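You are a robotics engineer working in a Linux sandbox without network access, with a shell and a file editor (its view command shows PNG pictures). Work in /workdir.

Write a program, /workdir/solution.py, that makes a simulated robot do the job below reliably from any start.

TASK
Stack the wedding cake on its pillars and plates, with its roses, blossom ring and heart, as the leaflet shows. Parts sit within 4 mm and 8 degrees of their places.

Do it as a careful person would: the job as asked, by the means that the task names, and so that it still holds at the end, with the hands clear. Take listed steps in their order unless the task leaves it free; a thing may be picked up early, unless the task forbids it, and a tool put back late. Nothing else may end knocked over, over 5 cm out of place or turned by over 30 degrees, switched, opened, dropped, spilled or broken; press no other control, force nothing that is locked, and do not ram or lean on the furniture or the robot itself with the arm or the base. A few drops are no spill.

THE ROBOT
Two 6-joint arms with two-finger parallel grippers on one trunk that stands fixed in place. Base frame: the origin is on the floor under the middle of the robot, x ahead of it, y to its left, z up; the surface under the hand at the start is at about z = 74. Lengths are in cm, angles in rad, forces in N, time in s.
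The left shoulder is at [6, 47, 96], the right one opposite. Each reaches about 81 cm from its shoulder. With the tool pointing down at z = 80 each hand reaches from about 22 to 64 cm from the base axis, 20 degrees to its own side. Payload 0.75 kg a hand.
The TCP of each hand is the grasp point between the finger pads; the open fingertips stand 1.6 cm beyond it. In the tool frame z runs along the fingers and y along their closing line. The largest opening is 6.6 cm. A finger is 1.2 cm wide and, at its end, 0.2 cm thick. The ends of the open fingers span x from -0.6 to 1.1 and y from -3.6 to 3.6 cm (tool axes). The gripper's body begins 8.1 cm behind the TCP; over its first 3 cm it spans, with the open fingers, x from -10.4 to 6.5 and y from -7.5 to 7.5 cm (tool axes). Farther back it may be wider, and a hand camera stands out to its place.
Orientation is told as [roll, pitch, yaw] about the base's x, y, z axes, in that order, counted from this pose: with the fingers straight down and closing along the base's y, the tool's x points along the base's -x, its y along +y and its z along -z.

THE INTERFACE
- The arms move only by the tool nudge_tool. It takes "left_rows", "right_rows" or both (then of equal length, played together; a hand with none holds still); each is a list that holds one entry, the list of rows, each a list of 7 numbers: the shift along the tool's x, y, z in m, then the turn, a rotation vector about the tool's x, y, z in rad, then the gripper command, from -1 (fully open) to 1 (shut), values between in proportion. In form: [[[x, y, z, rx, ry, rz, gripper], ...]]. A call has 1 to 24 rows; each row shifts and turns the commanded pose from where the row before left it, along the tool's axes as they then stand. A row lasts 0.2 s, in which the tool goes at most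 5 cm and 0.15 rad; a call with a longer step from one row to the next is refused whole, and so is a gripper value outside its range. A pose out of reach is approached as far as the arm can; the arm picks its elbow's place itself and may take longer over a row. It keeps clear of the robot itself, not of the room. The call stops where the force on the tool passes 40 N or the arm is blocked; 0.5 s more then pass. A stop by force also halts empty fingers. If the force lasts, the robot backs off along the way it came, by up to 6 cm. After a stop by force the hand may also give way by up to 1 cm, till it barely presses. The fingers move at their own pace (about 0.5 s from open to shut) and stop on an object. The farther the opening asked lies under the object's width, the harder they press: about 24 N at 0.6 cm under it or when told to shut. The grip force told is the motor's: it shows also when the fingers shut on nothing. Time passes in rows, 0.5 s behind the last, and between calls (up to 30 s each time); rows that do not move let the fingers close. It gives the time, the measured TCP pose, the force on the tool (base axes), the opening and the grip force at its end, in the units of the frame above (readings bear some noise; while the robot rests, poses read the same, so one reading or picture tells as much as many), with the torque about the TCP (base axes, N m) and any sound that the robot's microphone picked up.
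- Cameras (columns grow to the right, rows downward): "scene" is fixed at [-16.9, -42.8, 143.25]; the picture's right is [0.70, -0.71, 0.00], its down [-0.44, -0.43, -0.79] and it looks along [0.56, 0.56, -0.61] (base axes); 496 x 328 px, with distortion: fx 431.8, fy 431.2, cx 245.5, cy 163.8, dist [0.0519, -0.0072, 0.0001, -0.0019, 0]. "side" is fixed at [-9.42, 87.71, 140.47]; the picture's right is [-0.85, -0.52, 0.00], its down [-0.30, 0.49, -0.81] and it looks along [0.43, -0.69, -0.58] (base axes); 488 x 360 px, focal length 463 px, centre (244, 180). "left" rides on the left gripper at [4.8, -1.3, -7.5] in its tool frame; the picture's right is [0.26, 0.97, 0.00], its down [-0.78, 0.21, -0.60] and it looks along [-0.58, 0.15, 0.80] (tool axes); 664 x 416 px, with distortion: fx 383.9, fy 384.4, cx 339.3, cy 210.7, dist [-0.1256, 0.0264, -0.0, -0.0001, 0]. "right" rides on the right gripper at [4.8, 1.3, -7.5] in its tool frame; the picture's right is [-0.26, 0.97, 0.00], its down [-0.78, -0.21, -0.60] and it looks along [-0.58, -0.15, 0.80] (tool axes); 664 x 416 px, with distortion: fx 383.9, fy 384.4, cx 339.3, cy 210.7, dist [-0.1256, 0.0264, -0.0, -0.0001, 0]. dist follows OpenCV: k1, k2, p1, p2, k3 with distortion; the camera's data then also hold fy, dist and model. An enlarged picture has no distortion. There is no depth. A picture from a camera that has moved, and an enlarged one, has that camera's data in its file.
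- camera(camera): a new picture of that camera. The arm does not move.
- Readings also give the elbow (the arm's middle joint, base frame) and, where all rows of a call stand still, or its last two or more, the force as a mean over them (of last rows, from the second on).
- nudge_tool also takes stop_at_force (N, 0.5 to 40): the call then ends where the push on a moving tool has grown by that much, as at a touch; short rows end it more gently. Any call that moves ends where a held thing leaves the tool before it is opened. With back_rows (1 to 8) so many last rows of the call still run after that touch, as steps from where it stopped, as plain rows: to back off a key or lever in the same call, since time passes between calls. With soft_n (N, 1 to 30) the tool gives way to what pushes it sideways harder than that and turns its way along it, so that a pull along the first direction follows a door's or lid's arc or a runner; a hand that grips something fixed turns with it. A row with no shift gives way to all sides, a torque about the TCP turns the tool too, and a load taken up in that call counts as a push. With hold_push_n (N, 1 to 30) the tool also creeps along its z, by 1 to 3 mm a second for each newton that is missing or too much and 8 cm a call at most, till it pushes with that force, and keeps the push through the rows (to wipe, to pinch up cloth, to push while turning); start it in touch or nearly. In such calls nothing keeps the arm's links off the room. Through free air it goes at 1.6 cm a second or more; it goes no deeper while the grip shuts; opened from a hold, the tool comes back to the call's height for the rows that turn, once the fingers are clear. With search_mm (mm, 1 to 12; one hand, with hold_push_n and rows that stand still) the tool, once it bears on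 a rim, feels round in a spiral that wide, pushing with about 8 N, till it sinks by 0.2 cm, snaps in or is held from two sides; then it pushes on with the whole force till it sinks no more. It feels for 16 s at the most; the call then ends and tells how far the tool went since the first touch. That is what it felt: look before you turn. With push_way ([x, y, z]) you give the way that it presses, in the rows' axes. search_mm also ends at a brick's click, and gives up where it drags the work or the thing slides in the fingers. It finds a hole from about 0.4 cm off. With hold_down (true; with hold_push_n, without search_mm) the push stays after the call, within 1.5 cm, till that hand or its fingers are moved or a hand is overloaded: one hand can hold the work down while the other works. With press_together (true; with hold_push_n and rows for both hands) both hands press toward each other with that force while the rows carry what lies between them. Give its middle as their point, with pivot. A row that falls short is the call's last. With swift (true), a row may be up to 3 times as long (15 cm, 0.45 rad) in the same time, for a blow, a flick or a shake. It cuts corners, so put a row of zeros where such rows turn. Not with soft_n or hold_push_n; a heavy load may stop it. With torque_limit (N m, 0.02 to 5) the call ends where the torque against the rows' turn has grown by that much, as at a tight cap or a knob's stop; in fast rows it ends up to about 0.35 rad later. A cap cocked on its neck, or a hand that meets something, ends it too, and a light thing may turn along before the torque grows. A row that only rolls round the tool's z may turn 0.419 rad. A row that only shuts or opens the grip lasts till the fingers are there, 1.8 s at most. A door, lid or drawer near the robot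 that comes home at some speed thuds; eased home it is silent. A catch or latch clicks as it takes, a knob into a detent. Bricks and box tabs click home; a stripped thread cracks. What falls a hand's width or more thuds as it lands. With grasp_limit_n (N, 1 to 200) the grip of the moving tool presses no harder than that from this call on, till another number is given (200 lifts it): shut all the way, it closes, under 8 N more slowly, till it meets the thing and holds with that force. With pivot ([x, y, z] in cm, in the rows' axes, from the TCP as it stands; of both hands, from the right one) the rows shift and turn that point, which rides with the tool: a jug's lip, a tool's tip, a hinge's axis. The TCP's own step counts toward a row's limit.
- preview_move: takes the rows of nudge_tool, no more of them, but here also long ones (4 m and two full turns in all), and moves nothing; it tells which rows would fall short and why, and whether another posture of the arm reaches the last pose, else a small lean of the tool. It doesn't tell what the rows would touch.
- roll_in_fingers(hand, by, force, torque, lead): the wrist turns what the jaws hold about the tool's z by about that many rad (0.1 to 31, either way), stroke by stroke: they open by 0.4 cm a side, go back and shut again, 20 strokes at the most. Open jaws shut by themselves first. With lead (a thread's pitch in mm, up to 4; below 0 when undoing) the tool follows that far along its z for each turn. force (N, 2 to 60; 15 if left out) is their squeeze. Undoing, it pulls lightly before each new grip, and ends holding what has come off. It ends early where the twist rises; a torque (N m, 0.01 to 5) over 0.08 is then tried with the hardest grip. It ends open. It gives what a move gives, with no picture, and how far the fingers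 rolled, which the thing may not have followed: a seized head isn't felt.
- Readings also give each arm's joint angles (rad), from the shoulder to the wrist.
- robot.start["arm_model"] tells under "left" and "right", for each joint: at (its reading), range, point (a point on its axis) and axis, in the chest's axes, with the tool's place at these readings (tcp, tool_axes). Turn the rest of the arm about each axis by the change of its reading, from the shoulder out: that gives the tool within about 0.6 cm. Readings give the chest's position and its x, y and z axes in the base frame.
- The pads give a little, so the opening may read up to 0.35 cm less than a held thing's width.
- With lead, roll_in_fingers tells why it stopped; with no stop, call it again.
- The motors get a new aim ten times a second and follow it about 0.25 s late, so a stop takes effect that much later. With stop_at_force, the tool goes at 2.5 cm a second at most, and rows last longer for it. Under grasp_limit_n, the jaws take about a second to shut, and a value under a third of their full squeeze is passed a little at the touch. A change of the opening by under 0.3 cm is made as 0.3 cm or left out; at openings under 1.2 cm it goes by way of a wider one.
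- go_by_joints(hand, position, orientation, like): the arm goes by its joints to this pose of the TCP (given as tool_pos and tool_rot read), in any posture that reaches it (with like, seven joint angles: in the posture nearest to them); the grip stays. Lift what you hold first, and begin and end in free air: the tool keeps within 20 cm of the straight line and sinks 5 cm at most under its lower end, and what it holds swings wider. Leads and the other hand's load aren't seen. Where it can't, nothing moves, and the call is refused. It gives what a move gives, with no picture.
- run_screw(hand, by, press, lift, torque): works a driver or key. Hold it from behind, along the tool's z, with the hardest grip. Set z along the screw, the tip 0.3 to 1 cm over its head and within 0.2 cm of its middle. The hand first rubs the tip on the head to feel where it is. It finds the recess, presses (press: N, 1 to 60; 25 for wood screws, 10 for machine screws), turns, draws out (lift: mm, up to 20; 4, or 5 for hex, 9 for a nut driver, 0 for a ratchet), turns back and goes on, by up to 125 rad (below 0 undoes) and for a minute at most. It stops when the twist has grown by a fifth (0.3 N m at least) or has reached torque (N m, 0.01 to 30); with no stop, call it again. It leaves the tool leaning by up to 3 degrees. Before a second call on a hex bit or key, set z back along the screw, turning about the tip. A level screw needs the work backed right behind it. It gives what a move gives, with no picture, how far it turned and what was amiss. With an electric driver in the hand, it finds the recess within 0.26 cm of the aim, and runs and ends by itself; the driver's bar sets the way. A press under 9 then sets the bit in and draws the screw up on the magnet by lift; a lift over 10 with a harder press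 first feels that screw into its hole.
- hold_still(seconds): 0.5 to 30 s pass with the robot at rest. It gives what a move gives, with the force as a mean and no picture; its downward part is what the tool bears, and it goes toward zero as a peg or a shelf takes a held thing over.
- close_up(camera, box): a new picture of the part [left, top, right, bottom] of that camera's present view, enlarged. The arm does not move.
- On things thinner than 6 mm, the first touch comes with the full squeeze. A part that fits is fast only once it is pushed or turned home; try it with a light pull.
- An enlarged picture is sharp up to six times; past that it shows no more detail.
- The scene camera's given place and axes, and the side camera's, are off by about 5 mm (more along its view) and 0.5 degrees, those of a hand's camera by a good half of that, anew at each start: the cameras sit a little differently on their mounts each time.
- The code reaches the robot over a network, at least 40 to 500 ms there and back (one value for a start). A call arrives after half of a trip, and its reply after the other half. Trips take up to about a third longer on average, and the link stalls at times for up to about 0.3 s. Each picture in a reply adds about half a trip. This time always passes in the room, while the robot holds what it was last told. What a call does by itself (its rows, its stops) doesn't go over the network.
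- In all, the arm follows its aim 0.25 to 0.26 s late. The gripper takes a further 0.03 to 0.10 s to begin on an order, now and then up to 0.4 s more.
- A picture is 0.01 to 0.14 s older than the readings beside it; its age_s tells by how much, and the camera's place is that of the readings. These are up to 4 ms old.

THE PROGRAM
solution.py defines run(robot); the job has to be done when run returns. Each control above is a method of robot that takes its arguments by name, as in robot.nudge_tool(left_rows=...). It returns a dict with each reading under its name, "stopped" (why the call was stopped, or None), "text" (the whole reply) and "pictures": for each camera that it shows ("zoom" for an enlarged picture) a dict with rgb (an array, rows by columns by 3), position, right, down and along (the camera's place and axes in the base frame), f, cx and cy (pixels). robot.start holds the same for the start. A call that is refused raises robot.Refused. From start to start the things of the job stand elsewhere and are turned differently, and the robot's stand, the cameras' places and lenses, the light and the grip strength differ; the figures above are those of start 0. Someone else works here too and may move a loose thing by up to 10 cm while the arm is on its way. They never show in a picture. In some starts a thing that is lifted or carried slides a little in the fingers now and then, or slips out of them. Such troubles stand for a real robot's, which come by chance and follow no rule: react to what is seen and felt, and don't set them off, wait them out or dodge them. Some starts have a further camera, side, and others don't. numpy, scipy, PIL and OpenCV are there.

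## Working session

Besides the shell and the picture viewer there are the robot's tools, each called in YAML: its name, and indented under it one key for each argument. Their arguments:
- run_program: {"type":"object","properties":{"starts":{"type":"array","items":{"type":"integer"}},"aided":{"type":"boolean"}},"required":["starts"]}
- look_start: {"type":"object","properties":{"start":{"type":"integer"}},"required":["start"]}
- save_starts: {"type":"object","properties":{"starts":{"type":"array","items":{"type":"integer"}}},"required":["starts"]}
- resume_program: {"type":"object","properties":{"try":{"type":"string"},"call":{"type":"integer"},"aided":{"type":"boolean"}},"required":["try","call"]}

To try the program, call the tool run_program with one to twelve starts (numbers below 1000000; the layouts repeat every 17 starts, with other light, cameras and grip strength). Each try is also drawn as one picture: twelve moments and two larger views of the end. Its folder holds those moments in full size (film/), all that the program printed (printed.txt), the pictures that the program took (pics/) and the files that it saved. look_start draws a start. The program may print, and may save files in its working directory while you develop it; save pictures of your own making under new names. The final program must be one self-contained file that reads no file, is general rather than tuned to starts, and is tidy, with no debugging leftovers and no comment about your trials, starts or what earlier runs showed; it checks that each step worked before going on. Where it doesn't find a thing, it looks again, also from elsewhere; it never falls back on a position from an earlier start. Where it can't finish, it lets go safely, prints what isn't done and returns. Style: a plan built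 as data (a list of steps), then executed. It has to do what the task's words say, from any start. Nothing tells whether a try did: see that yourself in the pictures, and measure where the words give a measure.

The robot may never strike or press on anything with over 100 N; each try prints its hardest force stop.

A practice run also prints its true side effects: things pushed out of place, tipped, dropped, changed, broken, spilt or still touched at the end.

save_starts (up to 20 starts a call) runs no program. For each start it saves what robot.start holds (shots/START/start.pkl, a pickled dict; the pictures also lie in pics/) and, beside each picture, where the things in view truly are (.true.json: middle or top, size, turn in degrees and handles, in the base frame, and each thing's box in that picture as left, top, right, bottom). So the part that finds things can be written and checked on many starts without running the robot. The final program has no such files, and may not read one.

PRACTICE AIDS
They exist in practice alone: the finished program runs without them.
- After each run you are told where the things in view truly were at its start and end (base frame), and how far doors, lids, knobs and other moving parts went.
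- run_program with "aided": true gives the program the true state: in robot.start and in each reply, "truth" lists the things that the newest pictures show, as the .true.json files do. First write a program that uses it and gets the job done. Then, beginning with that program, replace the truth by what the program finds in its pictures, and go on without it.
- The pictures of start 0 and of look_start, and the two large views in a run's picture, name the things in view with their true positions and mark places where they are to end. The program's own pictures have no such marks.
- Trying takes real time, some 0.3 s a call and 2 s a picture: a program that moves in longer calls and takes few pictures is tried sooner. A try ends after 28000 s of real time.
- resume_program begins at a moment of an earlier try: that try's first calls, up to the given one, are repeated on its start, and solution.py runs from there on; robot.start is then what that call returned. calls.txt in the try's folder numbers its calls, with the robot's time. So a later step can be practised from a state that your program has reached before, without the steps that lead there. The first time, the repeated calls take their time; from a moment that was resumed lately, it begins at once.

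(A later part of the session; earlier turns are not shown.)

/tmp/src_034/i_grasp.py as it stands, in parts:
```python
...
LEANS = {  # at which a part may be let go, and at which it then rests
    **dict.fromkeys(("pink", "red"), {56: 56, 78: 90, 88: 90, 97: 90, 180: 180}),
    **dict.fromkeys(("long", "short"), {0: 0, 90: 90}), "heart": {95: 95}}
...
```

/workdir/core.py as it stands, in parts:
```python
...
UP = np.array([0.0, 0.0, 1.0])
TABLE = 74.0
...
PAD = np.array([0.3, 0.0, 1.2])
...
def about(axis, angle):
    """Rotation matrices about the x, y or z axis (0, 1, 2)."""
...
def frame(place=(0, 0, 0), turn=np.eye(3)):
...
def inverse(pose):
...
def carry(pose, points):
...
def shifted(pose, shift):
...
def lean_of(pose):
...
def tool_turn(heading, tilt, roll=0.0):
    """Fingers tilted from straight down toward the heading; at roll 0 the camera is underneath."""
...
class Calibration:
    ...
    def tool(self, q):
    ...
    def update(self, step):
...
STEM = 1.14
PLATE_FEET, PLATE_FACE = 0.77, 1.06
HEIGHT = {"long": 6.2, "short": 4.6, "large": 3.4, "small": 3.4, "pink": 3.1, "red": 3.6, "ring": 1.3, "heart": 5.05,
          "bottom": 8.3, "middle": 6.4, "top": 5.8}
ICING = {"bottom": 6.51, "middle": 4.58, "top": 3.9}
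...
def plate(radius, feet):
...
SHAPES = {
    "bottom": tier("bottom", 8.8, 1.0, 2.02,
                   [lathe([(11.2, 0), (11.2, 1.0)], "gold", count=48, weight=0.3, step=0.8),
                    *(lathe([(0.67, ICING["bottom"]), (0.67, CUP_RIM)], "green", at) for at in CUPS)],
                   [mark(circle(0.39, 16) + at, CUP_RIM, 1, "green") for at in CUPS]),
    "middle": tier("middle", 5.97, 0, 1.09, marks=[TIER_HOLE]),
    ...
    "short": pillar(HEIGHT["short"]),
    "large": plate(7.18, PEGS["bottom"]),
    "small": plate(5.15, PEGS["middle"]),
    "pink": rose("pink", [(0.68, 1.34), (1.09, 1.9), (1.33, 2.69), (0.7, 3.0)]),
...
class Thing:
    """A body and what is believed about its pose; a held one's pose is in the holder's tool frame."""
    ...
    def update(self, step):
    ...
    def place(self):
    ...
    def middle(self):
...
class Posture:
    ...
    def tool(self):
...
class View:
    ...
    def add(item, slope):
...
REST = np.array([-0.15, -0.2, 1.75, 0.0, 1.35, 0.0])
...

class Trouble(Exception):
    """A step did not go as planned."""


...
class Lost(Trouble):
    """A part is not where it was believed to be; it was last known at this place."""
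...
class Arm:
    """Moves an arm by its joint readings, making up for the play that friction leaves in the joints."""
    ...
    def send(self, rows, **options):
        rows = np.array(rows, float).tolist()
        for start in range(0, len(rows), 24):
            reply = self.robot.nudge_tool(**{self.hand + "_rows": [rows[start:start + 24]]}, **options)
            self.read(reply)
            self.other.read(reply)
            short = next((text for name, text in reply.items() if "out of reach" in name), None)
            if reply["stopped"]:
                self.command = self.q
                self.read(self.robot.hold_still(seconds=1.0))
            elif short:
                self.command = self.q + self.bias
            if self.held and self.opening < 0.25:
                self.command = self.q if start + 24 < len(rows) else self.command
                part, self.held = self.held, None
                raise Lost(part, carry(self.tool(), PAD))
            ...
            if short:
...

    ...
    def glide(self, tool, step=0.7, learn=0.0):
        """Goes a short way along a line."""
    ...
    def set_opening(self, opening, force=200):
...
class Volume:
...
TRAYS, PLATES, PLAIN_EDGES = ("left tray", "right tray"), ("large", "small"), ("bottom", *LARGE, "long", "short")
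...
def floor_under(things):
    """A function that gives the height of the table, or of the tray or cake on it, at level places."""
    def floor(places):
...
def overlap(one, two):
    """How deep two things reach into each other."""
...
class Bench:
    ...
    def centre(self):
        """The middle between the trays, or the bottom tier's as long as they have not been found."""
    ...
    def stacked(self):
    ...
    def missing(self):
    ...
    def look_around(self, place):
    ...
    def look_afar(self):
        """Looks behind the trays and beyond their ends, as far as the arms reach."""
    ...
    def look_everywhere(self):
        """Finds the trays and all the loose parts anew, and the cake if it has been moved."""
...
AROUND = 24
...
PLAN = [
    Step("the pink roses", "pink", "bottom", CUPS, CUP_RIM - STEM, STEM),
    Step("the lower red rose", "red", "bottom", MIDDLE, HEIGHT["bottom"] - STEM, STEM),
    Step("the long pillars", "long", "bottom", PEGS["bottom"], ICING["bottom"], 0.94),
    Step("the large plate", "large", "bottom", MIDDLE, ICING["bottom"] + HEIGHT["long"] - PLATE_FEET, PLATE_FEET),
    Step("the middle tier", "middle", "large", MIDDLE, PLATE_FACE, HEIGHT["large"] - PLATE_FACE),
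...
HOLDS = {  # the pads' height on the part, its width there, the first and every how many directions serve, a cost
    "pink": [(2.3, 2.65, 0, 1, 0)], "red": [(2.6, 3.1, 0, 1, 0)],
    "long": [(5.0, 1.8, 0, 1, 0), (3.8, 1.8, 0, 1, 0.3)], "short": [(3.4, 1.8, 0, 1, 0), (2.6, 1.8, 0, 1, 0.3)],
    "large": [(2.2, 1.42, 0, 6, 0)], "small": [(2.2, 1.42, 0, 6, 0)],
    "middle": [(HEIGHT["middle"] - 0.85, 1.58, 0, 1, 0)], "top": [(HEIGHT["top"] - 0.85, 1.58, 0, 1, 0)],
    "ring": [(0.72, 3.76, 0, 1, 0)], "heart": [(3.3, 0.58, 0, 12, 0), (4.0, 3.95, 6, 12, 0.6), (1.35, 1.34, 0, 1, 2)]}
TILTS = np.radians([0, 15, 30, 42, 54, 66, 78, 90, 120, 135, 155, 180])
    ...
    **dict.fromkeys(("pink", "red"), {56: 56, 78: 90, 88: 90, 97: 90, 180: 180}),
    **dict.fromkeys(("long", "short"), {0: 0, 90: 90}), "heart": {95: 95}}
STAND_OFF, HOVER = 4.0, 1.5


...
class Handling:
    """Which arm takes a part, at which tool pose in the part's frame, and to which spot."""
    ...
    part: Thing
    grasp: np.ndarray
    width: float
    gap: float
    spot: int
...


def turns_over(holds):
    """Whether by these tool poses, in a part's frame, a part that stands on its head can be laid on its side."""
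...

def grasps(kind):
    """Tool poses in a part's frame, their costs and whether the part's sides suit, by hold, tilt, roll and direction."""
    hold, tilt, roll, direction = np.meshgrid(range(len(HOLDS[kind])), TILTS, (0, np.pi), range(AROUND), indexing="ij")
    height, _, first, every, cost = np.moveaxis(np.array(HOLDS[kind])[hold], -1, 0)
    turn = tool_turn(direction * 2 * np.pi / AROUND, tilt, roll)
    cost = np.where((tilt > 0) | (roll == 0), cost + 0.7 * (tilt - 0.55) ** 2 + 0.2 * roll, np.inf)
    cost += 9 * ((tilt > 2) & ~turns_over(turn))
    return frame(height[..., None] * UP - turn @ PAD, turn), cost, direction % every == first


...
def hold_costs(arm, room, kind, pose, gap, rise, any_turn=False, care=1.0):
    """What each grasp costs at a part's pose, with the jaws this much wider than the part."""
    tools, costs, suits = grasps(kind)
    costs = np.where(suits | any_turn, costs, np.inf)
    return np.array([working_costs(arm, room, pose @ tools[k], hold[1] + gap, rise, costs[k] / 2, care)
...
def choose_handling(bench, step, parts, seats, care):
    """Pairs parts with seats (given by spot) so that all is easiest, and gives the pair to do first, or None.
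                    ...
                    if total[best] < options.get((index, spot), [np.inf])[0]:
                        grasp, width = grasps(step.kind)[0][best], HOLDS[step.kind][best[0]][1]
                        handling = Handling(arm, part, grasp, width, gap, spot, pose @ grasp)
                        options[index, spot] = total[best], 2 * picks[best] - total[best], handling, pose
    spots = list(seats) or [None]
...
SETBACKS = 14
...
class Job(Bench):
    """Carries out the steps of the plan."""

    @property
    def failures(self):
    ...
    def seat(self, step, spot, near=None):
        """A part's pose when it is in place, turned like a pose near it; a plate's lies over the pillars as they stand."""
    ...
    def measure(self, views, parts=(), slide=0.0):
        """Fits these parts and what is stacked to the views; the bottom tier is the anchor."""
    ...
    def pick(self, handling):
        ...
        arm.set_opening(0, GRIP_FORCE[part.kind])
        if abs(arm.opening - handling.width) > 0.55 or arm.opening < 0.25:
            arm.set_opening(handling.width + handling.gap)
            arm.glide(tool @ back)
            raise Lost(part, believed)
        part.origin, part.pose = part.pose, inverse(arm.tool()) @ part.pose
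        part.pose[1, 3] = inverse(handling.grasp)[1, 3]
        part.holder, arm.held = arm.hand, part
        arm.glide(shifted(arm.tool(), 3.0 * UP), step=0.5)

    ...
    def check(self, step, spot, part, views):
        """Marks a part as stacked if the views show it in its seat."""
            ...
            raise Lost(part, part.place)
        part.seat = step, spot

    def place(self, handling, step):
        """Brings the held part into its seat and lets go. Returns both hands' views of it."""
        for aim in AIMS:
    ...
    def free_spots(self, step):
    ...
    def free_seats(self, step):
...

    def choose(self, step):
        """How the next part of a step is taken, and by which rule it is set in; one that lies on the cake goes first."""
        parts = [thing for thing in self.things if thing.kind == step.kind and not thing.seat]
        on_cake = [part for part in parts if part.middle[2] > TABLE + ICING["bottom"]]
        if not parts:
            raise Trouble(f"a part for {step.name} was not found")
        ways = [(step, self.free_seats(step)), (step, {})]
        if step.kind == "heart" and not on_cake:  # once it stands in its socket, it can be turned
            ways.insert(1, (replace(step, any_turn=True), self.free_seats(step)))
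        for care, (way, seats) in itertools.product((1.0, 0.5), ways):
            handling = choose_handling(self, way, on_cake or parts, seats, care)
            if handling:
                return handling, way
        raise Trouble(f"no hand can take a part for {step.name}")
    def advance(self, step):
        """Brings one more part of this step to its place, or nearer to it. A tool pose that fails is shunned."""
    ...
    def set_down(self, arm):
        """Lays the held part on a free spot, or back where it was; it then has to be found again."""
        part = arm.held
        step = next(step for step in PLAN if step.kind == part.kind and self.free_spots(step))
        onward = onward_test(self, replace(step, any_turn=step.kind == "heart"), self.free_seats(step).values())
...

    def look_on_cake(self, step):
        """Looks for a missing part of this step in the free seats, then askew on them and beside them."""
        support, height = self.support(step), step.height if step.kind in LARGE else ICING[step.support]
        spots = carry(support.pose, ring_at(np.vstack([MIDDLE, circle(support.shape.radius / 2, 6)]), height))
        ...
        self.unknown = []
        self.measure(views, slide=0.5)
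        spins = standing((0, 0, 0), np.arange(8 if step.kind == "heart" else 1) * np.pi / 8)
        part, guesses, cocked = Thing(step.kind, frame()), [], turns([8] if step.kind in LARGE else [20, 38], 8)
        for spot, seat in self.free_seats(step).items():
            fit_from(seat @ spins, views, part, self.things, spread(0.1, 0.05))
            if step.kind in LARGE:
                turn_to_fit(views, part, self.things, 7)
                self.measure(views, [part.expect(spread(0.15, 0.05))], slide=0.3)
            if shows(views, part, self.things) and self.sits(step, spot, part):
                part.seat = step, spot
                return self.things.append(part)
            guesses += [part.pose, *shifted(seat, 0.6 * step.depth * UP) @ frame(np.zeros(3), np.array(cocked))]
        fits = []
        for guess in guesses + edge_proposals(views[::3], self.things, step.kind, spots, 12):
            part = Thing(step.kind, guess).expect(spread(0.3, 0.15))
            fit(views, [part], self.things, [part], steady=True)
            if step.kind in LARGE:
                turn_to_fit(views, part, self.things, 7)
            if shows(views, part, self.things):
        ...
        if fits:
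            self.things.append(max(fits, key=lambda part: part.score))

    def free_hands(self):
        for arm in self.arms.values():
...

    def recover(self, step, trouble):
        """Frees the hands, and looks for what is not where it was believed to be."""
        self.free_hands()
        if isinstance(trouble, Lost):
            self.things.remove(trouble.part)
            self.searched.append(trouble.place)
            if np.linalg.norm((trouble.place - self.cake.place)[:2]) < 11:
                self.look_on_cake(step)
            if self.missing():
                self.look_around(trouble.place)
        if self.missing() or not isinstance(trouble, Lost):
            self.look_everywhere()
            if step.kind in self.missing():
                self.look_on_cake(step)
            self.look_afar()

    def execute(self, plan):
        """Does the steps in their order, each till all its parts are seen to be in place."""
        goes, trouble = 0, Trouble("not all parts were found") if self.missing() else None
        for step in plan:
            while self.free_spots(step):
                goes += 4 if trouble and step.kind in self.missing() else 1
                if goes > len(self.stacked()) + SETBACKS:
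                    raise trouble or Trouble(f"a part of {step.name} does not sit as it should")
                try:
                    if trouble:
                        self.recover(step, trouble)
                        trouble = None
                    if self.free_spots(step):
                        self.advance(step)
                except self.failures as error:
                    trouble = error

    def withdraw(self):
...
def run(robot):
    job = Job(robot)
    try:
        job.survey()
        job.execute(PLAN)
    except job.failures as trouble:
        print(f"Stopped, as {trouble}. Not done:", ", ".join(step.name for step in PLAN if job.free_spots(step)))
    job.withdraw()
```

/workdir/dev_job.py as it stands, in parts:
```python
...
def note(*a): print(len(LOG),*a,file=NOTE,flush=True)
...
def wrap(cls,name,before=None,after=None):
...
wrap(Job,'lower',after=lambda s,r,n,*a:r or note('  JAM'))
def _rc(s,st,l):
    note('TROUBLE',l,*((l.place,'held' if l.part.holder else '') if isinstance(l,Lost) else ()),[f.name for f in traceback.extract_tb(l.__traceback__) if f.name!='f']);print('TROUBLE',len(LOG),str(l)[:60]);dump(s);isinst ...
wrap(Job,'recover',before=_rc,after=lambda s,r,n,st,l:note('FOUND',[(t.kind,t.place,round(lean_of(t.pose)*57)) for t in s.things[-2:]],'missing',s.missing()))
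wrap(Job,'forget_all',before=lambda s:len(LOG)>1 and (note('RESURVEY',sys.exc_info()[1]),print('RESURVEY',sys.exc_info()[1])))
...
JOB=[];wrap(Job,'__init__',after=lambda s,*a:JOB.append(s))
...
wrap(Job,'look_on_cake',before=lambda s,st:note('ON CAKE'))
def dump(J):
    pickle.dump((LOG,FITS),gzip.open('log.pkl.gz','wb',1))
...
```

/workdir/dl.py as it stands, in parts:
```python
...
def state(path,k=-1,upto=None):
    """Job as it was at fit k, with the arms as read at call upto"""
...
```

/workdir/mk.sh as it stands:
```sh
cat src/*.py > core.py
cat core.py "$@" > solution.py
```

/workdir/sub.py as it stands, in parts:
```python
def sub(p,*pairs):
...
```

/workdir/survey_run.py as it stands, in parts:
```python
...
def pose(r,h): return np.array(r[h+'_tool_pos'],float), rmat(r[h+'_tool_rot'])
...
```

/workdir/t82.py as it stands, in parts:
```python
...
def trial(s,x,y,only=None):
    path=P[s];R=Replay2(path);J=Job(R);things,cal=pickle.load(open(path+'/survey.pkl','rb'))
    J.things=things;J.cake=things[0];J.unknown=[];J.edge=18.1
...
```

```bash
cd /workdir && cat > /tmp/e.py <<'E'
from sub import sub
sub('src/c_shapes.py',
('''PLATE_FEET, PLATE_FACE = 0.77, 1.06
''','''PLATE_FEET, PLATE_FACE, PLATE_RADIUS = 0.77, 1.06, {"large": 7.18, "small": 5.15}
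'''),
('plate(7.18, ','plate(PLATE_RADIUS["large"], '),('plate(5.15, ','plate(PLATE_RADIUS["small"], '))
sub('src/f_arm.py',
('''class Trouble(Exception):''','''EMPTY = 0.08  # fingers that read less hold nothing


class Trouble(Exception):'''),
('self.held and self.opening < 0.25','self.held and self.opening < EMPTY'))
sub('src/i_grasp.py',
('''    "large": [(2.2, 1.42, 0, 6, 0)], "small": [(2.2, 1.42, 0, 6, 0)],
''','''    **dict.fromkeys(PLATES, [(2.2, 1.42, 0, 6, 0), (0.91, 0.29, 0, 6, 4)]),
'''),
('''    **dict.fromkeys(("long", "short"), {0: 0, 90: 90}), "heart": {95: 95}}
STAND_OFF, HOVER = 4.0, 1.5
''','''    **dict.fromkeys(("long", "short"), {0: 0, 90: 90}), **dict.fromkeys(PLATES, {0: 0, 30: 0, 48: 0}), "heart": {95: 95}}
STAND_OFF, HOVER = 4.0, 1.5
RIM_PITCH = 0.4  # by which the fingers come steeper than an overturned plate lies; it swings into them as it rises
'''),
('''    grasp: np.ndarray
    width''','''    grasp: np.ndarray
    hold: np.ndarray  # the tool pose in the part's frame once it is lifted
    width'''),
('''def grasps(kind):
    """Tool poses in a part's frame, their costs and whether the part's sides suit, by hold, tilt, roll and direction."""
    hold, tilt, roll, direction = np.meshgrid(range(len(HOLDS[kind])), TILTS, (0, np.pi), range(AROUND), indexing="ij")
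    height, _, first, every, cost = np.moveaxis(np.array(HOLDS[kind])[hold], -1, 0)
    turn = tool_turn(direction * 2 * np.pi / AROUND, tilt, roll)
    cost = np.where((tilt > 0) | (roll == 0), cost + 0.7 * (tilt - 0.55) ** 2 + 0.2 * roll, np.inf)
    cost += 9 * ((tilt > 2) & ~turns_over(turn))
    return frame(height[..., None] * UP - turn @ PAD, turn), cost, direction % every == first
''','''def grasps(kind, overturned=False):
    """Tool poses in a part's frame, their costs and whether the part's sides suit, by hold, tilt, roll and direction."""
    hold, tilt, roll, direction = np.meshgrid(range(len(HOLDS[kind])), TILTS, (0, np.pi), range(AROUND), indexing="ij")
    height, _, first, every, cost = np.moveaxis(np.array(HOLDS[kind])[hold], -1, 0)
    heading, pads = direction * 2 * np.pi / AROUND, height[..., None] * UP
    turn = tool_turn(heading, tilt, roll)
    cost = np.where((tilt > 0) | (roll == 0), cost + 0.7 * (tilt - 0.55) ** 2 + 0.2 * roll, np.inf)
    cost += 9 * ((tilt > 2) & ~turns_over(turn))
    if kind in PLATES:  # the last hold pinches the rim, and its tilt lies in the plate's plane
        turn[-1] = tool_turn(heading + tilt - np.pi / 4, np.pi / 2 + RIM_PITCH * overturned, roll + np.pi / 2)[-1]
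        pads[-1] -= (PLATE_RADIUS[kind] - 1.0) * about(2, heading[-1])[..., 0]
    return frame(pads - turn @ PAD, turn), cost, direction % every == first
'''),
('''    tools, costs, suits = grasps(kind)
    costs = np.where(suits''','''    tools, costs, suits = grasps(kind, pose[2, 2] < 0)
    costs = np.where(suits'''),
('''                        grasp, width = grasps(step.kind)[0][best], HOLDS[step.kind][best[0]][1]
                        handling = Handling(arm, part, grasp, width, gap, spot, pose @ grasp)
''','''                        grasp, hold = (grasps(step.kind, overturned)[0][best] for overturned in (pose[2, 2] < 0, False))
                        handling = Handling(arm, part, grasp, hold, HOLDS[step.kind][best[0]][1], gap, spot, pose @ grasp)
'''))
sub('src/j_job.py',
('''    """Carries out the steps of the plan."""

''','''    """Carries out the steps of a plan."""

    def __init__(self, robot, plan):
        super().__init__(robot)
        self.plan = plan

'''),
('''        if abs(arm.opening - handling.width) > 0.55 or arm.opening < 0.25:
''','''        swing = inverse(handling.hold) @ handling.grasp
        if not max(handling.width - 0.55, EMPTY) < arm.opening < handling.width + 0.55 + 1.5 * lean_of(swing):
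'''),
('''        part.origin, part.pose = part.pose, inverse(arm.tool()) @ part.pose
        part.pose[1, 3] = inverse(handling.grasp)[1, 3]
''','''        part.origin, part.pose = part.pose, swing @ inverse(arm.tool()) @ part.pose
        part.pose[1, 3] = inverse(handling.hold)[1, 3]
'''),
('''arm.glide(shifted(arm.tool(), 3.0 * UP), step=0.5)''','''arm.glide(shifted(arm.tool(), (3.0 + 1.5 * part.shape.radius * lean_of(swing)) * UP), step=0.5)'''),
('''    def choose(self, step):
        """How the next part of a step is taken, and by which rule it is set in; one that lies on the cake goes first."""
        parts = [thing for thing in self.things if thing.kind == step.kind and not thing.seat]
        on_cake = [part for part in parts if part.middle[2] > TABLE + ICING["bottom"]]
        if not parts:
            raise Trouble(f"a part for {step.name} was not found")
        ways = [(step, self.free_seats(step)), (step, {})]
        if step.kind == "heart" and not on_cake:  # once it stands in its socket, it can be turned
            ways.insert(1, (replace(step, any_turn=True), self.free_seats(step)))
        for care, (way, seats) in itertools.product((1.0, 0.5), ways):
            handling = choose_handling(self, way, on_cake or parts, seats, care)
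            if handling:
''','''    def undone(self):
        return [step for step in self.plan if self.free_spots(step)]

    def loose(self, kind):
        return [thing for thing in self.things if thing.kind == kind and not thing.seat]

    def from_cake(self, place):
        return np.linalg.norm((place - self.cake.place)[:2])

    def choose(self, step):
        """How the next part of a step is taken, and by which rule it is set in; what lies on the cake goes first."""
        on_cake = [part for part in self.loose(step.kind) if part.middle[2] > TABLE + ICING["bottom"]]
        parts, seats = on_cake or self.loose(step.kind), self.free_seats(step)
        if not parts:
            raise Trouble(f"a part for {step.name} was not found")
        ways = [(step, parts, seats), (step, parts, {})]
        if step.kind == "heart" and not on_cake:  # once it stands in its socket, it can be turned
            ways.insert(1, (replace(step, any_turn=True), parts, seats))
        fallen = [(later, [part], {}) for later in self.undone()[1:] for part in self.loose(later.kind)
                  if part.kind in PLATES and self.from_cake(part.middle) < 13]
        for care, (way, parts, seats) in itertools.product((1.0, 0.5), fallen + ways):
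            handling = choose_handling(self, way, parts, seats, care)
            if handling:
'''),
('''next(step for step in PLAN if step.kind == part.kind and self.free_spots(step))''','''next(step for step in self.undone() if step.kind == part.kind)'''),
('''    def look_on_cake(self, step):
        """Looks for a missing part of this step in the free seats, then askew on them and beside them."""
        support, height''','''    def scan_support(self, step):
        """Spots all over the tier or plate that a step builds on, and both hands' views of them."""
        support, height'''),
('''        self.measure(views, slide=0.5)
        spins =''','''        self.measure(views, slide=0.5)
        return spots, views

    def inspect(self, step):
        """Makes sure that no rose or pillar has been knocked off the tier that a step builds on."""
        parts = [part for part in self.stacked()[1:] if part.seat[0].support == step.support and part.kind != "ring"]
        if parts:
            _, views = self.scan_support(step)
            for part in parts:
                self.check(*part.seat, part, views)

    def look_on_cake(self, step):
        """Looks for a missing part of this step in the free seats, then askew on them and beside them.

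        Tells whether it sits in a seat.
        """
        spots, views = self.scan_support(step)
        spins ='''),
('''                part.seat = step, spot
                return self.things.append(part)
''','''                part.seat = step, spot
                self.things.append(part)
                return True
'''),
('''            self.things.append(max(fits, key=lambda part: part.score))
''','''            self.things.append(max(fits, key=lambda part: part.score))
        return False
'''),
('''    def recover(self, step, trouble):
        """Frees the hands, and looks for what is not where it was believed to be."""
        self.free_hands()
        if isinstance(trouble, Lost):
            self.things.remove(trouble.part)
            self.searched.append(trouble.place)
            if np.linalg.norm((trouble.place - self.cake.place)[:2]) < 11:
                self.look_on_cake(step)
            if self.missing():
                self.look_around(trouble.place)
        if self.missing() or not isinstance(trouble, Lost):
            self.look_everywhere()
            if step.kind in self.missing():
                self.look_on_cake(step)
            self.look_afar()

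    def execute(self, plan):
        """Does the steps in their order, each till all its parts are seen to be in place."""
        goes, trouble = 0, Trouble("not all parts were found") if self.missing() else None
        for step in plan:
            while self.free_spots(step):
                goes += 4 if trouble and step.kind in self.missing() else 1
                if goes > len(self.stacked()) + SETBACKS:
                    raise trouble or Trouble(f"a part of {step.name} does not sit as it should")
                try:
                    if trouble:
                        self.recover(step, trouble)
                        trouble = None
                    if self.free_spots(step):
                        self.advance(step)
                except self.failures as error:
                    trouble = error
''','''    def recover(self, trouble):
        """Frees the hands, looks for what is not where it was believed to be, and checks what it may have hit."""
        self.free_hands()
        lost = isinstance(trouble, Lost)
        if lost:
            self.things.remove(trouble.part)
            self.searched.append(trouble.place)
        step, away = self.undone()[0], self.from_cake(trouble.place) if lost else 0
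        if lost and away < 11 and trouble.part.kind == step.kind and self.look_on_cake(step):
            return
        if lost and self.missing():
            self.look_around(trouble.place)
        if self.missing() or not lost:
            self.look_everywhere()
            if step.kind in self.missing() and self.look_on_cake(step):
                return
            self.look_afar()
        if not lost or away < 9 + trouble.part.shape.radius:
            self.inspect(step)

    def execute(self):
        """Does the steps in their order, each till all its parts are seen to be in place."""
        goes, trouble = 0, Trouble("not all parts were found") if self.missing() else None
        while self.undone():
            step = self.undone()[0]
            goes += 4 if trouble and step.kind in self.missing() else 1
            if goes > len(self.stacked()) + SETBACKS:
                raise trouble or Trouble(f"a part of {step.name} does not sit as it should")
            try:
                if trouble:
                    self.recover(trouble)
                    trouble = None
                if self.undone():
                    self.advance(self.undone()[0])
            except self.failures as error:
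                trouble = error
'''))
sub('src/k_run.py',('Job(robot)','Job(robot, PLAN)'),('job.execute(PLAN)','job.execute()'),('step.name for step in PLAN if job.free_spots(step)','step.name for step in job.undone()'))
sub('dev_job.py',('def _rc(s,st,l):','def _rc(s,l):'),("after=lambda s,r,n,st,l:note('FOUND'","after=lambda s,r,n,l:note('FOUND'"),
("def dump(J):","wrap(Job,'inspect',before=lambda s,st:note('INSPECT'))\ndef dump(J):"))
sub('dl.py',('J=Job(R)','J=Job(R,PLAN)'));sub('t82.py',('J=Job(R)','J=Job(R,PLAN)'))
E
PYTHONPATH=$PYTHONPATH:. python /tmp/e.py && sh mk.sh dev_job.py && cat > t102.py <<'E'
# how often an overturned plate can be taken, and set in or parked
from dl import *
import core
rng=np.random.default_rng(int(sys.argv[1]))
for path,k,call,kind in ((('033_start1070',65,386,'large'),('033_start1075',117,700,'small')),(('032_start1070',66,390,'large'),('033_start1066',110,700,'small')))[int(sys.argv[1])]:
    J=state('runs/'+path,k,call);J.things=[t for t in J.things if t.kind!=kind]
    for a in J.arms.values(): a.q=REST;a.opening=6.6;a.held=None
    step=J.undone()[0];floor=floor_under(J.things);out=[];n=0
    while n<14:
        xy=J.centre[:2]+[rng.uniform(-12,14),rng.uniform(-36,36)]
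        turn=about(2,rng.uniform(0,6.3))@about(1,np.radians(160.7 if kind=='large' else 153.2))@about(2,rng.uniform(0,6.3))
        p=Thing(kind,frame([*xy,floor(xy[None])[0]-(SHAPES[kind].corners@turn[2]).min()],turn))
        if floor(xy[None])[0]>75 or xy[0]<19+PLATE_RADIUS[kind] or any(overlap(p,t)>0.1 for t in J.things if t.kind not in TRAYS): continue
        n+=1;J.things.append(p);o=''
        for pitch in (0.25,0.4,0.55,0.7):
            core.RIM_PITCH=pitch
            try: h,w=J.choose(step);o+='S' if h.spot is not None else 'p'
            except Trouble: o+='-'
        out.append(o);J.things.remove(p)
    print(path,kind,step.kind,out,flush=True)
E
(python t102.py 0 & python t102.py 1; wait)
```

```text
032_start1070 large large ['pppp', 'SSSS', '--SS', '-pSS', 'pSSS', 'ppSS', '---S', 'SSSS', 'SSSS', 'pSSS', '----', '----', '--SS', '-ppp']
033_start1070 large large ['SSSS', 'SSSS', '--pS', '----', 'SSSS', '--SS', 'SSSS', '-ppp', '----', 'pppS', '---p', '--Sp', 'SSSS', 'pSSS']
033_start1066 small small ['SSSS', 'SSSS', 'SSSS', 'SSSS', 'SSSS', 'SSSS', 'SSSS', 'SSSS', '--SS', 'SSSS', '--SS', 'SSSS', 'SSSS', 'SSSS']
033_start1075 small small ['S-SS', 'SSSS', 'SSSS', 'SSSS', 'SSSS', '----', '--SS', 'SSSS', 'SSSS', 'SSSS', '---S', 'SSSS', 'SSSS', 'SSSS']
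```

```bash
cd /workdir && sed -i 's/^RIM_PITCH = 0.4 /RIM_PITCH = 0.5 /' src/i_grasp.py && cat > dev_plate.py <<'E'


# ---- injected tests: overturned plates, plates that fall on the cake
SETBACKS=9;DONE=set();RNG=[];MODE={}
def _init(J,r,n):
    RNG.append(np.random.default_rng(int(J.cake.place[0]*1000)))
    MODE.update(zip(PLATES,(('flip','drop'),('drop','flip'),('flip','flip'))[RNG[0].integers(3)]));print(MODE)
wrap(Job,'survey',after=_init)
_follow=Arm.follow
def follow(s,path,learn=0.0):
    if s.held and MODE.get(s.held.kind)=='drop' and s.held.kind not in DONE and len(path)>9:
        want=RNG[0].uniform(5,13);d=[JOB[-1].from_cake(carry(s.calibration.tool(q),PAD)) for q in path]
        DONE.add(s.held.kind);n=int(np.argmin(abs(np.array(d)-want)))+1;_follow(s,path[:n])
        part,s.held=s.held,None;s.set_opening(s.opening+1.5);note('INJECT drop',part.kind,carry(s.tool(),PAD));raise Lost(part,carry(s.tool(),PAD))
    return _follow(s,path,learn)
Arm.follow=follow
_grasps=grasps
def grasps(kind,overturned=False):
    t,c,s=_grasps(kind,overturned)
    if MODE.get(kind)=='flip' and kind not in DONE: c[:,:4]+=6;c[1]+=20
    return t,c,s
def _flip(J,r,n,h):
    k=h.part.kind
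    if MODE.get(k)=='flip' and k not in DONE:
        DONE.add(k);old=LEANS[k];LEANS[k]={112:112};note('INJECT flip',k)
        try: J.set_down(h.arm)
        finally: LEANS[k]=old
wrap(Job,'pick',after=_flip)
wrap(Job,'pick',after=lambda s,r,n,h:note('  lifted, opening',h.arm.opening,'width',h.width))
E
sh mk.sh dev_job.py dev_plate.py && python -c "import solution" && rm -f notes.txt
```

```text
(no output)
```

run_program:
  starts: [1088,1089,1090,1091,1092,1093,1094,1095]

```text
start 1088: the program ran to its end; ended at 5192 s after 1818 calls; force stops 0; side effects: none; picture: runs/035_start1088/film.png
truly, at the start (base frame, cm): bottom cake tier middle [37.1, 14.5, 78.1], turned -87.0 degrees; pink sugar rose middle [35.8, 31.8, 76.4], turned -88.0 degrees; pink sugar rose middle [35.6, -1.3, 76.4], turned -90.0 degrees; pink sugar rose middle [35.6, 37.0, 76.4], turned -88.0 degrees; pink sugar rose middle [35.6, -6.5, 76.4], turned -90.0 degrees; red sugar rose middle [30.2, 31.5, 76.6], turned -88.0 degrees; long pillar middle [46.0, 32.1, 77.9], turned -88.0 degrees; long pillar middle [48.4, -0.2, 77.9], turned 175.0 degrees; long pillar middle [46.3, 40.7, 77.9], turned 49.0 degrees; long pillar middle [47.2, -8.6, 77.9], turned 80.0 degrees; large separator plate middle [33.2, -17.1, 76.5], turned -90.0 degrees; middle cake tier middle [47.0, 53.5, 78.0], turned -52.0 degrees; red sugar rose middle [30.0, -1.3, 76.6], turned -90.0 degrees; short pillar middle [41.0, 32.0, 77.1], turned -88.0 degrees; short pillar middle [40.8, -1.3, 77.1], turned -90.0 degrees; short pillar middle [40.8, 37.2, 77.1], turned -88.0 degrees
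truly, at the end (base frame, cm): bottom cake tier middle [37.1, 14.5, 78.1], turned -87.0 degrees; pink sugar rose middle [36.8, 21.7, 82.1], turned -87.0 degrees; pink sugar rose middle [44.2, 14.9, 82.1], turned -59.0 degrees; pink sugar rose middle [29.9, 14.2, 82.1], turned -133.0 degrees; pink sugar rose middle [37.5, 7.6, 82.2], turned -106.0 degrees; red sugar rose middle [30.4, 31.4, 76.6], turned -87.0 degrees; long pillar middle [40.6, 18.4, 83.6], turned -88.0 degrees; long pillar middle [41.0, 11.0, 83.6], turned -151.0 degrees; long pillar middle [33.2, 18.0, 83.6], turned 48.0 degrees; long pillar middle [33.6, 10.6, 83.6], turned 127.0 degrees; large separator plate middle [39.8, -4.3, 76.6], turned 93.0 degrees; middle cake tier middle [47.0, 53.5, 78.0], turned -52.0 degrees; red sugar rose middle [37.1, 14.5, 82.9], turned -105.0 degrees; short pillar middle [41.2, 31.9, 77.1], turned -87.0 degrees; short pillar middle [42.1, -3.7, 75.7], turned -164.0 degrees; short pillar middle [41.0, 37.1, 77.1], turned -87.0 degrees
{'large': 'drop', 'small': 'flip'}
TROUBLE 377 a part (large) is not where it should be
TROUBLE 571 a part (long) is not where it should be
TROUBLE 843 no hand can take a part for the large plate
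TROUBLE 1021 no hand can take a part for the large plate
TROUBLE 1183 no hand can take a part for the large plate
TROUBLE 1342 no hand can take a part for the large plate
TROUBLE 1500 no hand can take a part for the large plate
TROUBLE 1666 no hand can take a part for the large plate
Stopped, as no hand can take a part for the large plate. Not done: the large plate, the middle tier, the upper red rose, the short pillars, the small plate, the top tier, the blossom ring, the heart
stacked 9 2923 s cpu 857 MB 318 pics 680

start 1089: the program ran to its end; ended at 1935 s after 851 calls; force stops 0; side effects: none; picture: runs/035_start1089/film.png
truly, at the start (base frame, cm): bottom cake tier middle [38.0, 15.0, 78.1], turned -90.0 degrees; pink sugar rose middle [34.1, 32.8, 76.4], turned -91.0 degrees; pink sugar rose middle [35.6, -1.3, 76.4], turned -90.0 degrees; pink sugar rose middle [34.1, 38.0, 76.4], turned -91.0 degrees; pink sugar rose middle [35.6, -6.5, 76.4], turned -90.0 degrees; red sugar rose middle [28.5, 32.9, 76.6], turned -91.0 degrees; long pillar middle [44.3, 32.7, 77.9], turned -91.0 degrees; long pillar middle [47.7, 0.7, 77.9], turned -125.0 degrees; long pillar middle [44.3, 37.9, 77.9], turned -91.0 degrees; long pillar middle [45.8, -6.5, 77.9], turned -90.0 degrees; large separator plate middle [33.2, -17.1, 76.5], turned -90.0 degrees; middle cake tier middle [44.7, 54.1, 78.0], turned -1.0 degrees; red sugar rose middle [30.0, -1.3, 76.6], turned -90.0 degrees; short pillar middle [39.3, 32.8, 77.1], turned -91.0 degrees; short pillar middle [53.4, 0.9, 74.9], turned -80.0 degrees; short pillar middle [39.3, 38.0, 77.1], turned -91.0 degrees
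truly, at the end (base frame, cm): bottom cake tier middle [38.0, 15.0, 78.1], turned -90.0 degrees; pink sugar rose middle [45.2, 15.0, 82.1], turned -121.0 degrees; pink sugar rose middle [38.0, 22.2, 82.1], turned -46.0 degrees; pink sugar rose middle [30.8, 15.0, 82.1], turned -135.0 degrees; pink sugar rose middle [38.0, 7.8, 82.1], turned -58.0 degrees; red sugar rose middle [38.1, 15.1, 94.1], turned -77.0 degrees; long pillar middle [34.3, 18.8, 83.6], turned -91.0 degrees; long pillar middle [41.7, 18.7, 83.6], turned -95.0 degrees; long pillar middle [41.7, 11.3, 83.6], turned -92.0 degrees; long pillar middle [34.3, 11.3, 83.6], turned -46.0 degrees; large separator plate middle [38.1, 15.0, 87.7], turned -90.0 degrees; middle cake tier middle [38.1, 15.1, 90.3], turned -1.0 degrees; short pillar middle [40.9, 17.8, 94.0], turned -91.0 degrees; short pillar middle [40.8, 12.4, 94.0], turned 175.0 degrees; short pillar middle [35.5, 17.9, 94.0], turned -46.0 degrees; short pillar middle [35.4, 12.5, 94.0], turned -27.0 degrees
{'large': 'flip', 'small': 'flip'}
TROUBLE 372 a part (large) is not where it should be
TROUBLE 634 a part (small) is not where it should be
TROUBLE 797 a part (heart) is not where it should be
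stacked 20 1258 s cpu 132 MB 318 pics 266

start 1090: the program ran to its end; ended at 2134 s after 888 calls; force stops 0; side effects: none; picture: runs/035_start1090/film.png
truly, at the start (base frame, cm): bottom cake tier middle [36.7, 5.1, 78.1], turned -91.0 degrees; pink sugar rose middle [52.0, 21.5, 75.0], turned 179.0 degrees; pink sugar rose middle [35.6, -11.3, 76.4], turned -90.0 degrees; pink sugar rose middle [35.8, 26.8, 76.4], turned -90.0 degrees; pink sugar rose middle [35.6, -16.5, 76.4], turned -90.0 degrees; red sugar rose middle [30.2, 21.5, 76.6], turned -90.0 degrees; long pillar middle [46.0, 21.6, 77.9], turned -90.0 degrees; long pillar middle [44.5, -10.6, 77.9], turned 173.0 degrees; long pillar middle [46.0, 26.8, 77.9], turned -90.0 degrees; long pillar middle [45.3, -14.5, 77.9], turned -97.0 degrees; large separator plate middle [33.2, -27.1, 76.5], turned -90.0 degrees; middle cake tier middle [46.2, 38.1, 78.0], turned 168.0 degrees; red sugar rose middle [30.0, -11.3, 76.6], turned -90.0 degrees; short pillar middle [41.0, 21.6, 77.1], turned -90.0 degrees; short pillar middle [40.8, -11.3, 77.1], turned -90.0 degrees; short pillar middle [41.0, 25.3, 77.1], turned -117.0 degrees
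truly, at the end (base frame, cm): bottom cake tier middle [36.7, 5.1, 78.1], turned -91.0 degrees; pink sugar rose middle [36.8, 12.3, 82.1], turned -167.0 degrees; pink sugar rose middle [29.5, 5.3, 82.1], turned -63.0 degrees; pink sugar rose middle [43.9, 4.9, 82.1], turned -118.0 degrees; pink sugar rose middle [36.5, -2.1, 82.1], turned -74.0 degrees; red sugar rose middle [36.7, 5.2, 94.1], turned -105.0 degrees; long pillar middle [40.5, 8.8, 83.6], turned -104.0 degrees; long pillar middle [33.1, 9.0, 83.6], turned -143.0 degrees; long pillar middle [32.9, 1.5, 83.6], turned -90.0 degrees; long pillar middle [40.3, 1.3, 83.6], turned -114.0 degrees; large separator plate middle [36.7, 5.2, 87.7], turned -92.0 degrees; middle cake tier middle [36.7, 5.2, 90.3], turned 86.0 degrees; red sugar rose middle [36.7, 5.2, 82.9], turned -15.0 degrees; short pillar middle [34.2, 8.1, 94.0], turned -74.0 degrees; short pillar middle [39.3, 2.4, 94.0], turned -109.0 degrees; short pillar middle [39.6, 7.8, 94.0], turned -89.0 degrees
{'large': 'flip', 'small': 'flip'}
TROUBLE 399 a part (large) is not where it should be
TROUBLE 673 a part (small) is not where it should be
TROUBLE 834 a part (heart) is not where it should be
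stacked 20 1319 s cpu 132 MB 328 pics 277

start 1091: the program ran to its end; ended at 2093 s after 954 calls; force stops 0; side effects: none; picture: runs/035_start1091/film.png
truly, at the start (base frame, cm): bottom cake tier middle [34.7, 10.6, 78.1], turned -89.0 degrees; pink sugar rose middle [30.6, 26.3, 76.4], turned -90.0 degrees; pink sugar rose middle [30.6, -6.3, 76.4], turned -90.0 degrees; pink sugar rose middle [30.6, 31.5, 76.4], turned -90.0 degrees; pink sugar rose middle [30.6, -11.5, 76.4], turned -90.0 degrees; red sugar rose middle [25.0, 26.3, 76.6], turned -90.0 degrees; long pillar middle [40.8, 26.3, 77.9], turned -90.0 degrees; long pillar middle [42.6, -4.1, 77.9], turned 5.0 degrees; long pillar middle [48.6, 26.8, 74.9], turned -90.0 degrees; long pillar middle [40.8, -11.5, 77.9], turned -90.0 degrees; large separator plate middle [28.2, -22.1, 76.5], turned -90.0 degrees; middle cake tier middle [45.4, 47.9, 78.0], turned -129.0 degrees; red sugar rose middle [25.0, -6.3, 76.6], turned -90.0 degrees; short pillar middle [35.8, 26.3, 77.1], turned -90.0 degrees; short pillar middle [37.7, -6.2, 77.1], turned -163.0 degrees; short pillar middle [33.9, 35.6, 77.1], turned -16.0 degrees
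truly, at the end (base frame, cm): bottom cake tier middle [34.7, 10.6, 78.1], turned -89.0 degrees; pink sugar rose middle [41.9, 10.7, 82.1], turned -104.0 degrees; pink sugar rose middle [27.5, 10.5, 82.1], turned -74.0 degrees; pink sugar rose middle [34.6, 17.8, 82.1], turned -105.0 degrees; pink sugar rose middle [34.8, 3.5, 82.1], turned -130.0 degrees; red sugar rose middle [34.9, 10.7, 94.1], turned -57.0 degrees; long pillar middle [38.4, 14.4, 83.6], turned -96.0 degrees; long pillar middle [32.5, 7.3, 83.6], turned 64.0 degrees; long pillar middle [30.9, 14.2, 83.6], turned 9.0 degrees; long pillar middle [38.6, 7.0, 83.6], turned -16.0 degrees; large separator plate middle [34.9, 10.7, 87.7], turned -178.0 degrees; middle cake tier middle [34.9, 10.7, 90.3], turned -178.0 degrees; red sugar rose middle [34.7, 10.6, 82.9], turned -120.0 degrees; short pillar middle [37.7, 8.1, 94.0], turned -13.0 degrees; short pillar middle [37.5, 13.5, 94.0], turned -103.0 degrees; short pillar middle [32.1, 13.4, 94.0], turned 35.0 degrees
{'large': 'drop', 'small': 'flip'}
TROUBLE 368 a part (large) is not where it should be
TROUBLE 432 a part (long) is not where it should be
TROUBLE 770 a part (small) is not where it should be
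stacked 20 1374 s cpu 174 MB 425 pics 303

start 1092: the program ran to its end; ended at 1893 s after 891 calls; force stops 0; side effects: none; picture: runs/035_start1092/film.png
truly, at the start (base frame, cm): bottom cake tier middle [33.0, 10.0, 78.1], turned -90.0 degrees; pink sugar rose middle [29.0, 34.6, 76.4], turned -75.0 degrees; pink sugar rose middle [31.5, -4.6, 76.4], turned 9.0 degrees; pink sugar rose middle [35.0, 36.6, 76.4], turned 3.0 degrees; pink sugar rose middle [29.4, -11.6, 76.4], turned -97.0 degrees; red sugar rose middle [24.6, 26.3, 76.6], turned -89.0 degrees; long pillar middle [40.4, 26.7, 77.9], turned -89.0 degrees; long pillar middle [44.7, -2.2, 74.9], turned 164.0 degrees; long pillar middle [40.0, 34.8, 77.9], turned 63.0 degrees; long pillar middle [33.7, -9.3, 77.9], turned -120.0 degrees; large separator plate middle [25.7, -21.8, 76.5], turned -97.0 degrees; middle cake tier middle [38.4, 48.1, 78.0], turned 92.0 degrees; red sugar rose middle [24.5, -5.8, 76.6], turned -97.0 degrees; short pillar middle [43.8, 24.5, 77.1], turned -119.0 degrees; short pillar middle [36.9, -5.2, 77.1], turned 113.0 degrees; short pillar middle [35.2, 31.8, 77.1], turned -89.0 degrees
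truly, at the end (base frame, cm): bottom cake tier middle [33.0, 10.0, 78.1], turned -90.0 degrees; pink sugar rose middle [40.2, 10.0, 82.1], turned -59.0 degrees; pink sugar rose middle [33.0, 2.8, 82.1], turned 8.0 degrees; pink sugar rose middle [33.0, 17.2, 82.1], turned -42.0 degrees; pink sugar rose middle [25.8, 10.0, 82.1], turned -82.0 degrees; red sugar rose middle [33.0, 10.0, 94.1], turned -73.0 degrees; long pillar middle [36.7, 13.7, 83.6], turned -107.0 degrees; long pillar middle [29.3, 6.2, 83.6], turned 75.0 degrees; long pillar middle [29.3, 13.7, 83.6], turned 60.0 degrees; long pillar middle [36.7, 6.3, 83.6], turned -42.0 degrees; large separator plate middle [33.0, 10.0, 87.7], turned 180.0 degrees; middle cake tier middle [33.0, 10.0, 90.3], turned 0.0 degrees; red sugar rose middle [33.1, 10.0, 82.9], turned -112.0 degrees; short pillar middle [30.4, 12.7, 94.0], turned -104.0 degrees; short pillar middle [30.3, 7.2, 94.0], turned 127.0 degrees; short pillar middle [35.7, 12.6, 94.0], turned -120.0 degrees
{'large': 'flip', 'small': 'flip'}
TROUBLE 378 a part (large) is not where it should be
TROUBLE 668 a part (small) is not where it should be
TROUBLE 698 a part (small) is not where it should be
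stacked 20 1231 s cpu 118 MB 353 pics 276

start 1093: the program ran to its end; ended at 2027 s after 921 calls; force stops 0; side effects: none; picture: runs/035_start1093/film.png
truly, at the start (base frame, cm): bottom cake tier middle [33.0, 10.0, 78.1], turned -90.0 degrees; pink sugar rose middle [30.8, 28.8, 76.4], turned -95.0 degrees; pink sugar rose middle [30.6, -6.3, 76.4], turned -90.0 degrees; pink sugar rose middle [33.2, 33.7, 75.8], turned -172.0 degrees; pink sugar rose middle [30.6, -11.5, 76.4], turned -90.0 degrees; red sugar rose middle [25.2, 29.3, 76.6], turned -95.0 degrees; long pillar middle [41.0, 28.0, 77.9], turned -95.0 degrees; long pillar middle [39.1, -4.3, 77.9], turned -169.0 degrees; long pillar middle [41.4, 33.2, 77.9], turned -95.0 degrees; long pillar middle [39.6, -12.6, 77.9], turned 16.0 degrees; large separator plate middle [28.2, -22.1, 76.5], turned -90.0 degrees; middle cake tier middle [41.0, 45.5, 78.0], turned 174.0 degrees; red sugar rose middle [25.0, -6.3, 76.6], turned -90.0 degrees; short pillar middle [34.6, 26.8, 77.1], turned 98.0 degrees; short pillar middle [49.0, -4.7, 74.9], turned 139.0 degrees; short pillar middle [36.4, 33.6, 77.1], turned -95.0 degrees
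truly, at the end (base frame, cm): bottom cake tier middle [33.0, 10.0, 78.1], turned -90.0 degrees; pink sugar rose middle [40.2, 10.0, 82.1], turned -109.0 degrees; pink sugar rose middle [33.0, 17.2, 82.1], turned -61.0 degrees; pink sugar rose middle [25.8, 10.0, 82.1], turned 179.0 degrees; pink sugar rose middle [33.0, 2.8, 82.1], turned -74.0 degrees; red sugar rose middle [33.1, 10.2, 94.1], turned -98.0 degrees; long pillar middle [29.3, 13.7, 83.6], turned -95.0 degrees; long pillar middle [36.7, 6.3, 83.6], turned -139.0 degrees; long pillar middle [36.7, 13.7, 83.6], turned -102.0 degrees; long pillar middle [29.3, 6.3, 83.6], turned 76.0 degrees; large separator plate middle [33.1, 10.1, 87.7], turned -89.0 degrees; middle cake tier middle [33.1, 10.1, 90.3], turned 91.0 degrees; red sugar rose middle [33.0, 10.1, 82.9], turned -109.0 degrees; short pillar middle [30.3, 12.7, 94.0], turned 114.0 degrees; short pillar middle [35.8, 7.4, 94.0], turned -41.0 degrees; short pillar middle [35.7, 12.8, 94.0], turned -98.0 degrees
{'large': 'flip', 'small': 'drop'}
TROUBLE 392 a part (large) is not where it should be
TROUBLE 682 a part (small) is not where it should be
TROUBLE 827 a part (ring) is not where it should be
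stacked 20 1343 s cpu 161 MB 298 pics 287

start 1094: the program ran to its end; ended at 2272 s after 968 calls; force stops 0; side effects: none; picture: runs/035_start1094/film.png
truly, at the start (base frame, cm): bottom cake tier middle [31.3, 10.6, 78.1], turned -90.0 degrees; pink sugar rose middle [30.6, 26.3, 76.4], turned -90.0 degrees; pink sugar rose middle [30.6, -6.3, 76.4], turned -90.0 degrees; pink sugar rose middle [28.9, 33.1, 76.4], turned 176.0 degrees; pink sugar rose middle [30.6, -11.5, 76.4], turned -90.0 degrees; red sugar rose middle [25.0, 26.3, 76.6], turned -90.0 degrees; long pillar middle [40.8, 26.3, 77.9], turned -90.0 degrees; long pillar middle [40.8, -6.3, 77.9], turned -90.0 degrees; long pillar middle [45.3, 26.8, 77.9], turned 35.0 degrees; long pillar middle [40.8, -11.5, 77.9], turned -90.0 degrees; large separator plate middle [28.2, -22.1, 76.5], turned -90.0 degrees; middle cake tier middle [44.5, 44.6, 78.0], turned -44.0 degrees; red sugar rose middle [25.0, -6.3, 76.6], turned -90.0 degrees; short pillar middle [37.4, 33.1, 77.1], turned 123.0 degrees; short pillar middle [35.8, -6.3, 77.1], turned -90.0 degrees; short pillar middle [33.6, 32.7, 77.1], turned 139.0 degrees
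truly, at the end (base frame, cm): bottom cake tier middle [31.3, 10.6, 78.1], turned -90.0 degrees; pink sugar rose middle [38.5, 10.6, 82.1], turned -103.0 degrees; pink sugar rose middle [24.1, 10.6, 82.1], turned -60.0 degrees; pink sugar rose middle [31.3, 17.7, 82.1], turned 159.0 degrees; pink sugar rose middle [31.3, 3.4, 82.1], turned -75.0 degrees; red sugar rose middle [31.2, 10.4, 94.1], turned -74.0 degrees; long pillar middle [34.9, 14.3, 83.6], turned -102.0 degrees; long pillar middle [27.6, 6.8, 83.6], turned 45.0 degrees; long pillar middle [27.6, 14.2, 83.6], turned 20.0 degrees; long pillar middle [35.0, 6.8, 83.6], turned -43.0 degrees; large separator plate middle [31.2, 10.5, 87.7], turned 90.0 degrees; middle cake tier middle [31.2, 10.4, 90.3], turned -90.0 degrees; red sugar rose middle [31.2, 10.5, 82.9], turned -105.0 degrees; short pillar middle [28.5, 13.1, 94.0], turned 153.0 degrees; short pillar middle [28.4, 7.7, 94.0], turned -71.0 degrees; short pillar middle [33.9, 13.1, 94.0], turned 122.0 degrees
{'large': 'flip', 'small': 'flip'}
TROUBLE 425 a part (large) is not where it should be
TROUBLE 687 a part (small) is not where it should be
TROUBLE 840 a part (heart) is not where it should be
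TROUBLE 899 a part (heart) is not where it should be
stacked 20 1458 s cpu 151 MB 318 pics 298

start 1095: the program ran to its end; ended at 2815 s after 1073 calls; force stops 0; side effects: none; picture: runs/035_start1095/film.png
truly, at the start (base frame, cm): bottom cake tier middle [34.3, 5.0, 78.1], turned -90.0 degrees; pink sugar rose middle [36.1, 31.0, 76.4], turned 172.0 degrees; pink sugar rose middle [40.7, -9.2, 76.4], turned 6.0 degrees; pink sugar rose middle [30.6, 26.5, 76.4], turned -90.0 degrees; pink sugar rose middle [30.6, -16.5, 76.4], turned -90.0 degrees; red sugar rose middle [26.2, 20.0, 76.6], turned -106.0 degrees; long pillar middle [43.4, 21.4, 77.9], turned 127.0 degrees; long pillar middle [45.2, -9.5, 77.9], turned 163.0 degrees; long pillar middle [40.7, 29.5, 77.9], turned 179.0 degrees; long pillar middle [40.8, -16.5, 77.9], turned -90.0 degrees; large separator plate middle [28.2, -27.1, 76.5], turned -90.0 degrees; middle cake tier middle [41.6, 45.3, 78.0], turned -62.0 degrees; red sugar rose middle [25.0, -11.3, 76.6], turned -90.0 degrees; short pillar middle [35.8, 21.3, 77.1], turned -90.0 degrees; short pillar middle [35.8, -11.3, 77.1], turned -90.0 degrees; short pillar middle [34.4, 25.2, 77.1], turned -106.0 degrees
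truly, at the end (base frame, cm): bottom cake tier middle [34.3, 5.0, 78.1], turned -90.0 degrees; pink sugar rose middle [34.3, 12.2, 82.1], turned 142.0 degrees; pink sugar rose middle [27.1, 5.0, 82.1], turned 37.0 degrees; pink sugar rose middle [41.5, 5.0, 82.1], turned -120.0 degrees; pink sugar rose middle [34.3, -2.2, 82.1], turned -74.0 degrees; red sugar rose middle [34.3, 5.1, 94.1], turned 57.0 degrees; long pillar middle [38.0, 8.7, 83.6], turned 110.0 degrees; long pillar middle [30.6, 8.7, 83.6], turned -159.0 degrees; long pillar middle [30.6, 1.3, 83.6], turned 133.0 degrees; long pillar middle [38.0, 1.3, 83.6], turned -91.0 degrees; large separator plate middle [34.4, 5.0, 87.7], turned 180.0 degrees; middle cake tier middle [34.4, 5.1, 90.3], turned -90.0 degrees; red sugar rose middle [34.3, 5.0, 82.9], turned -105.0 degrees; short pillar middle [31.7, 7.8, 94.0], turned -62.0 degrees; short pillar middle [37.1, 7.7, 94.0], turned -119.0 degrees; short pillar middle [37.1, 2.4, 94.0], turned -75.0 degrees
{'large': 'flip', 'small': 'drop'}
TROUBLE 395 a part (large) is not where it should be
TROUBLE 494 a part (red) is not where it should be
TROUBLE 518 no hand can take a part for the upper red rose
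TROUBLE 583 a part (red) is not where it should be
TROUBLE 777 a part (small) is not where it should be
TROUBLE 809 a part (small) is not where it should be
TROUBLE 869 no hand can take a part for the small plate
TROUBLE 935 no hand can take a part for the small plate
TROUBLE 1004 no hand can take a part for the small plate
Stopped, as no hand can take a part for the small plate. Not done: the small plate, the top tier, the blossom ring, the heart
stacked 16 1606 s cpu 240 MB 356 pics 346
```

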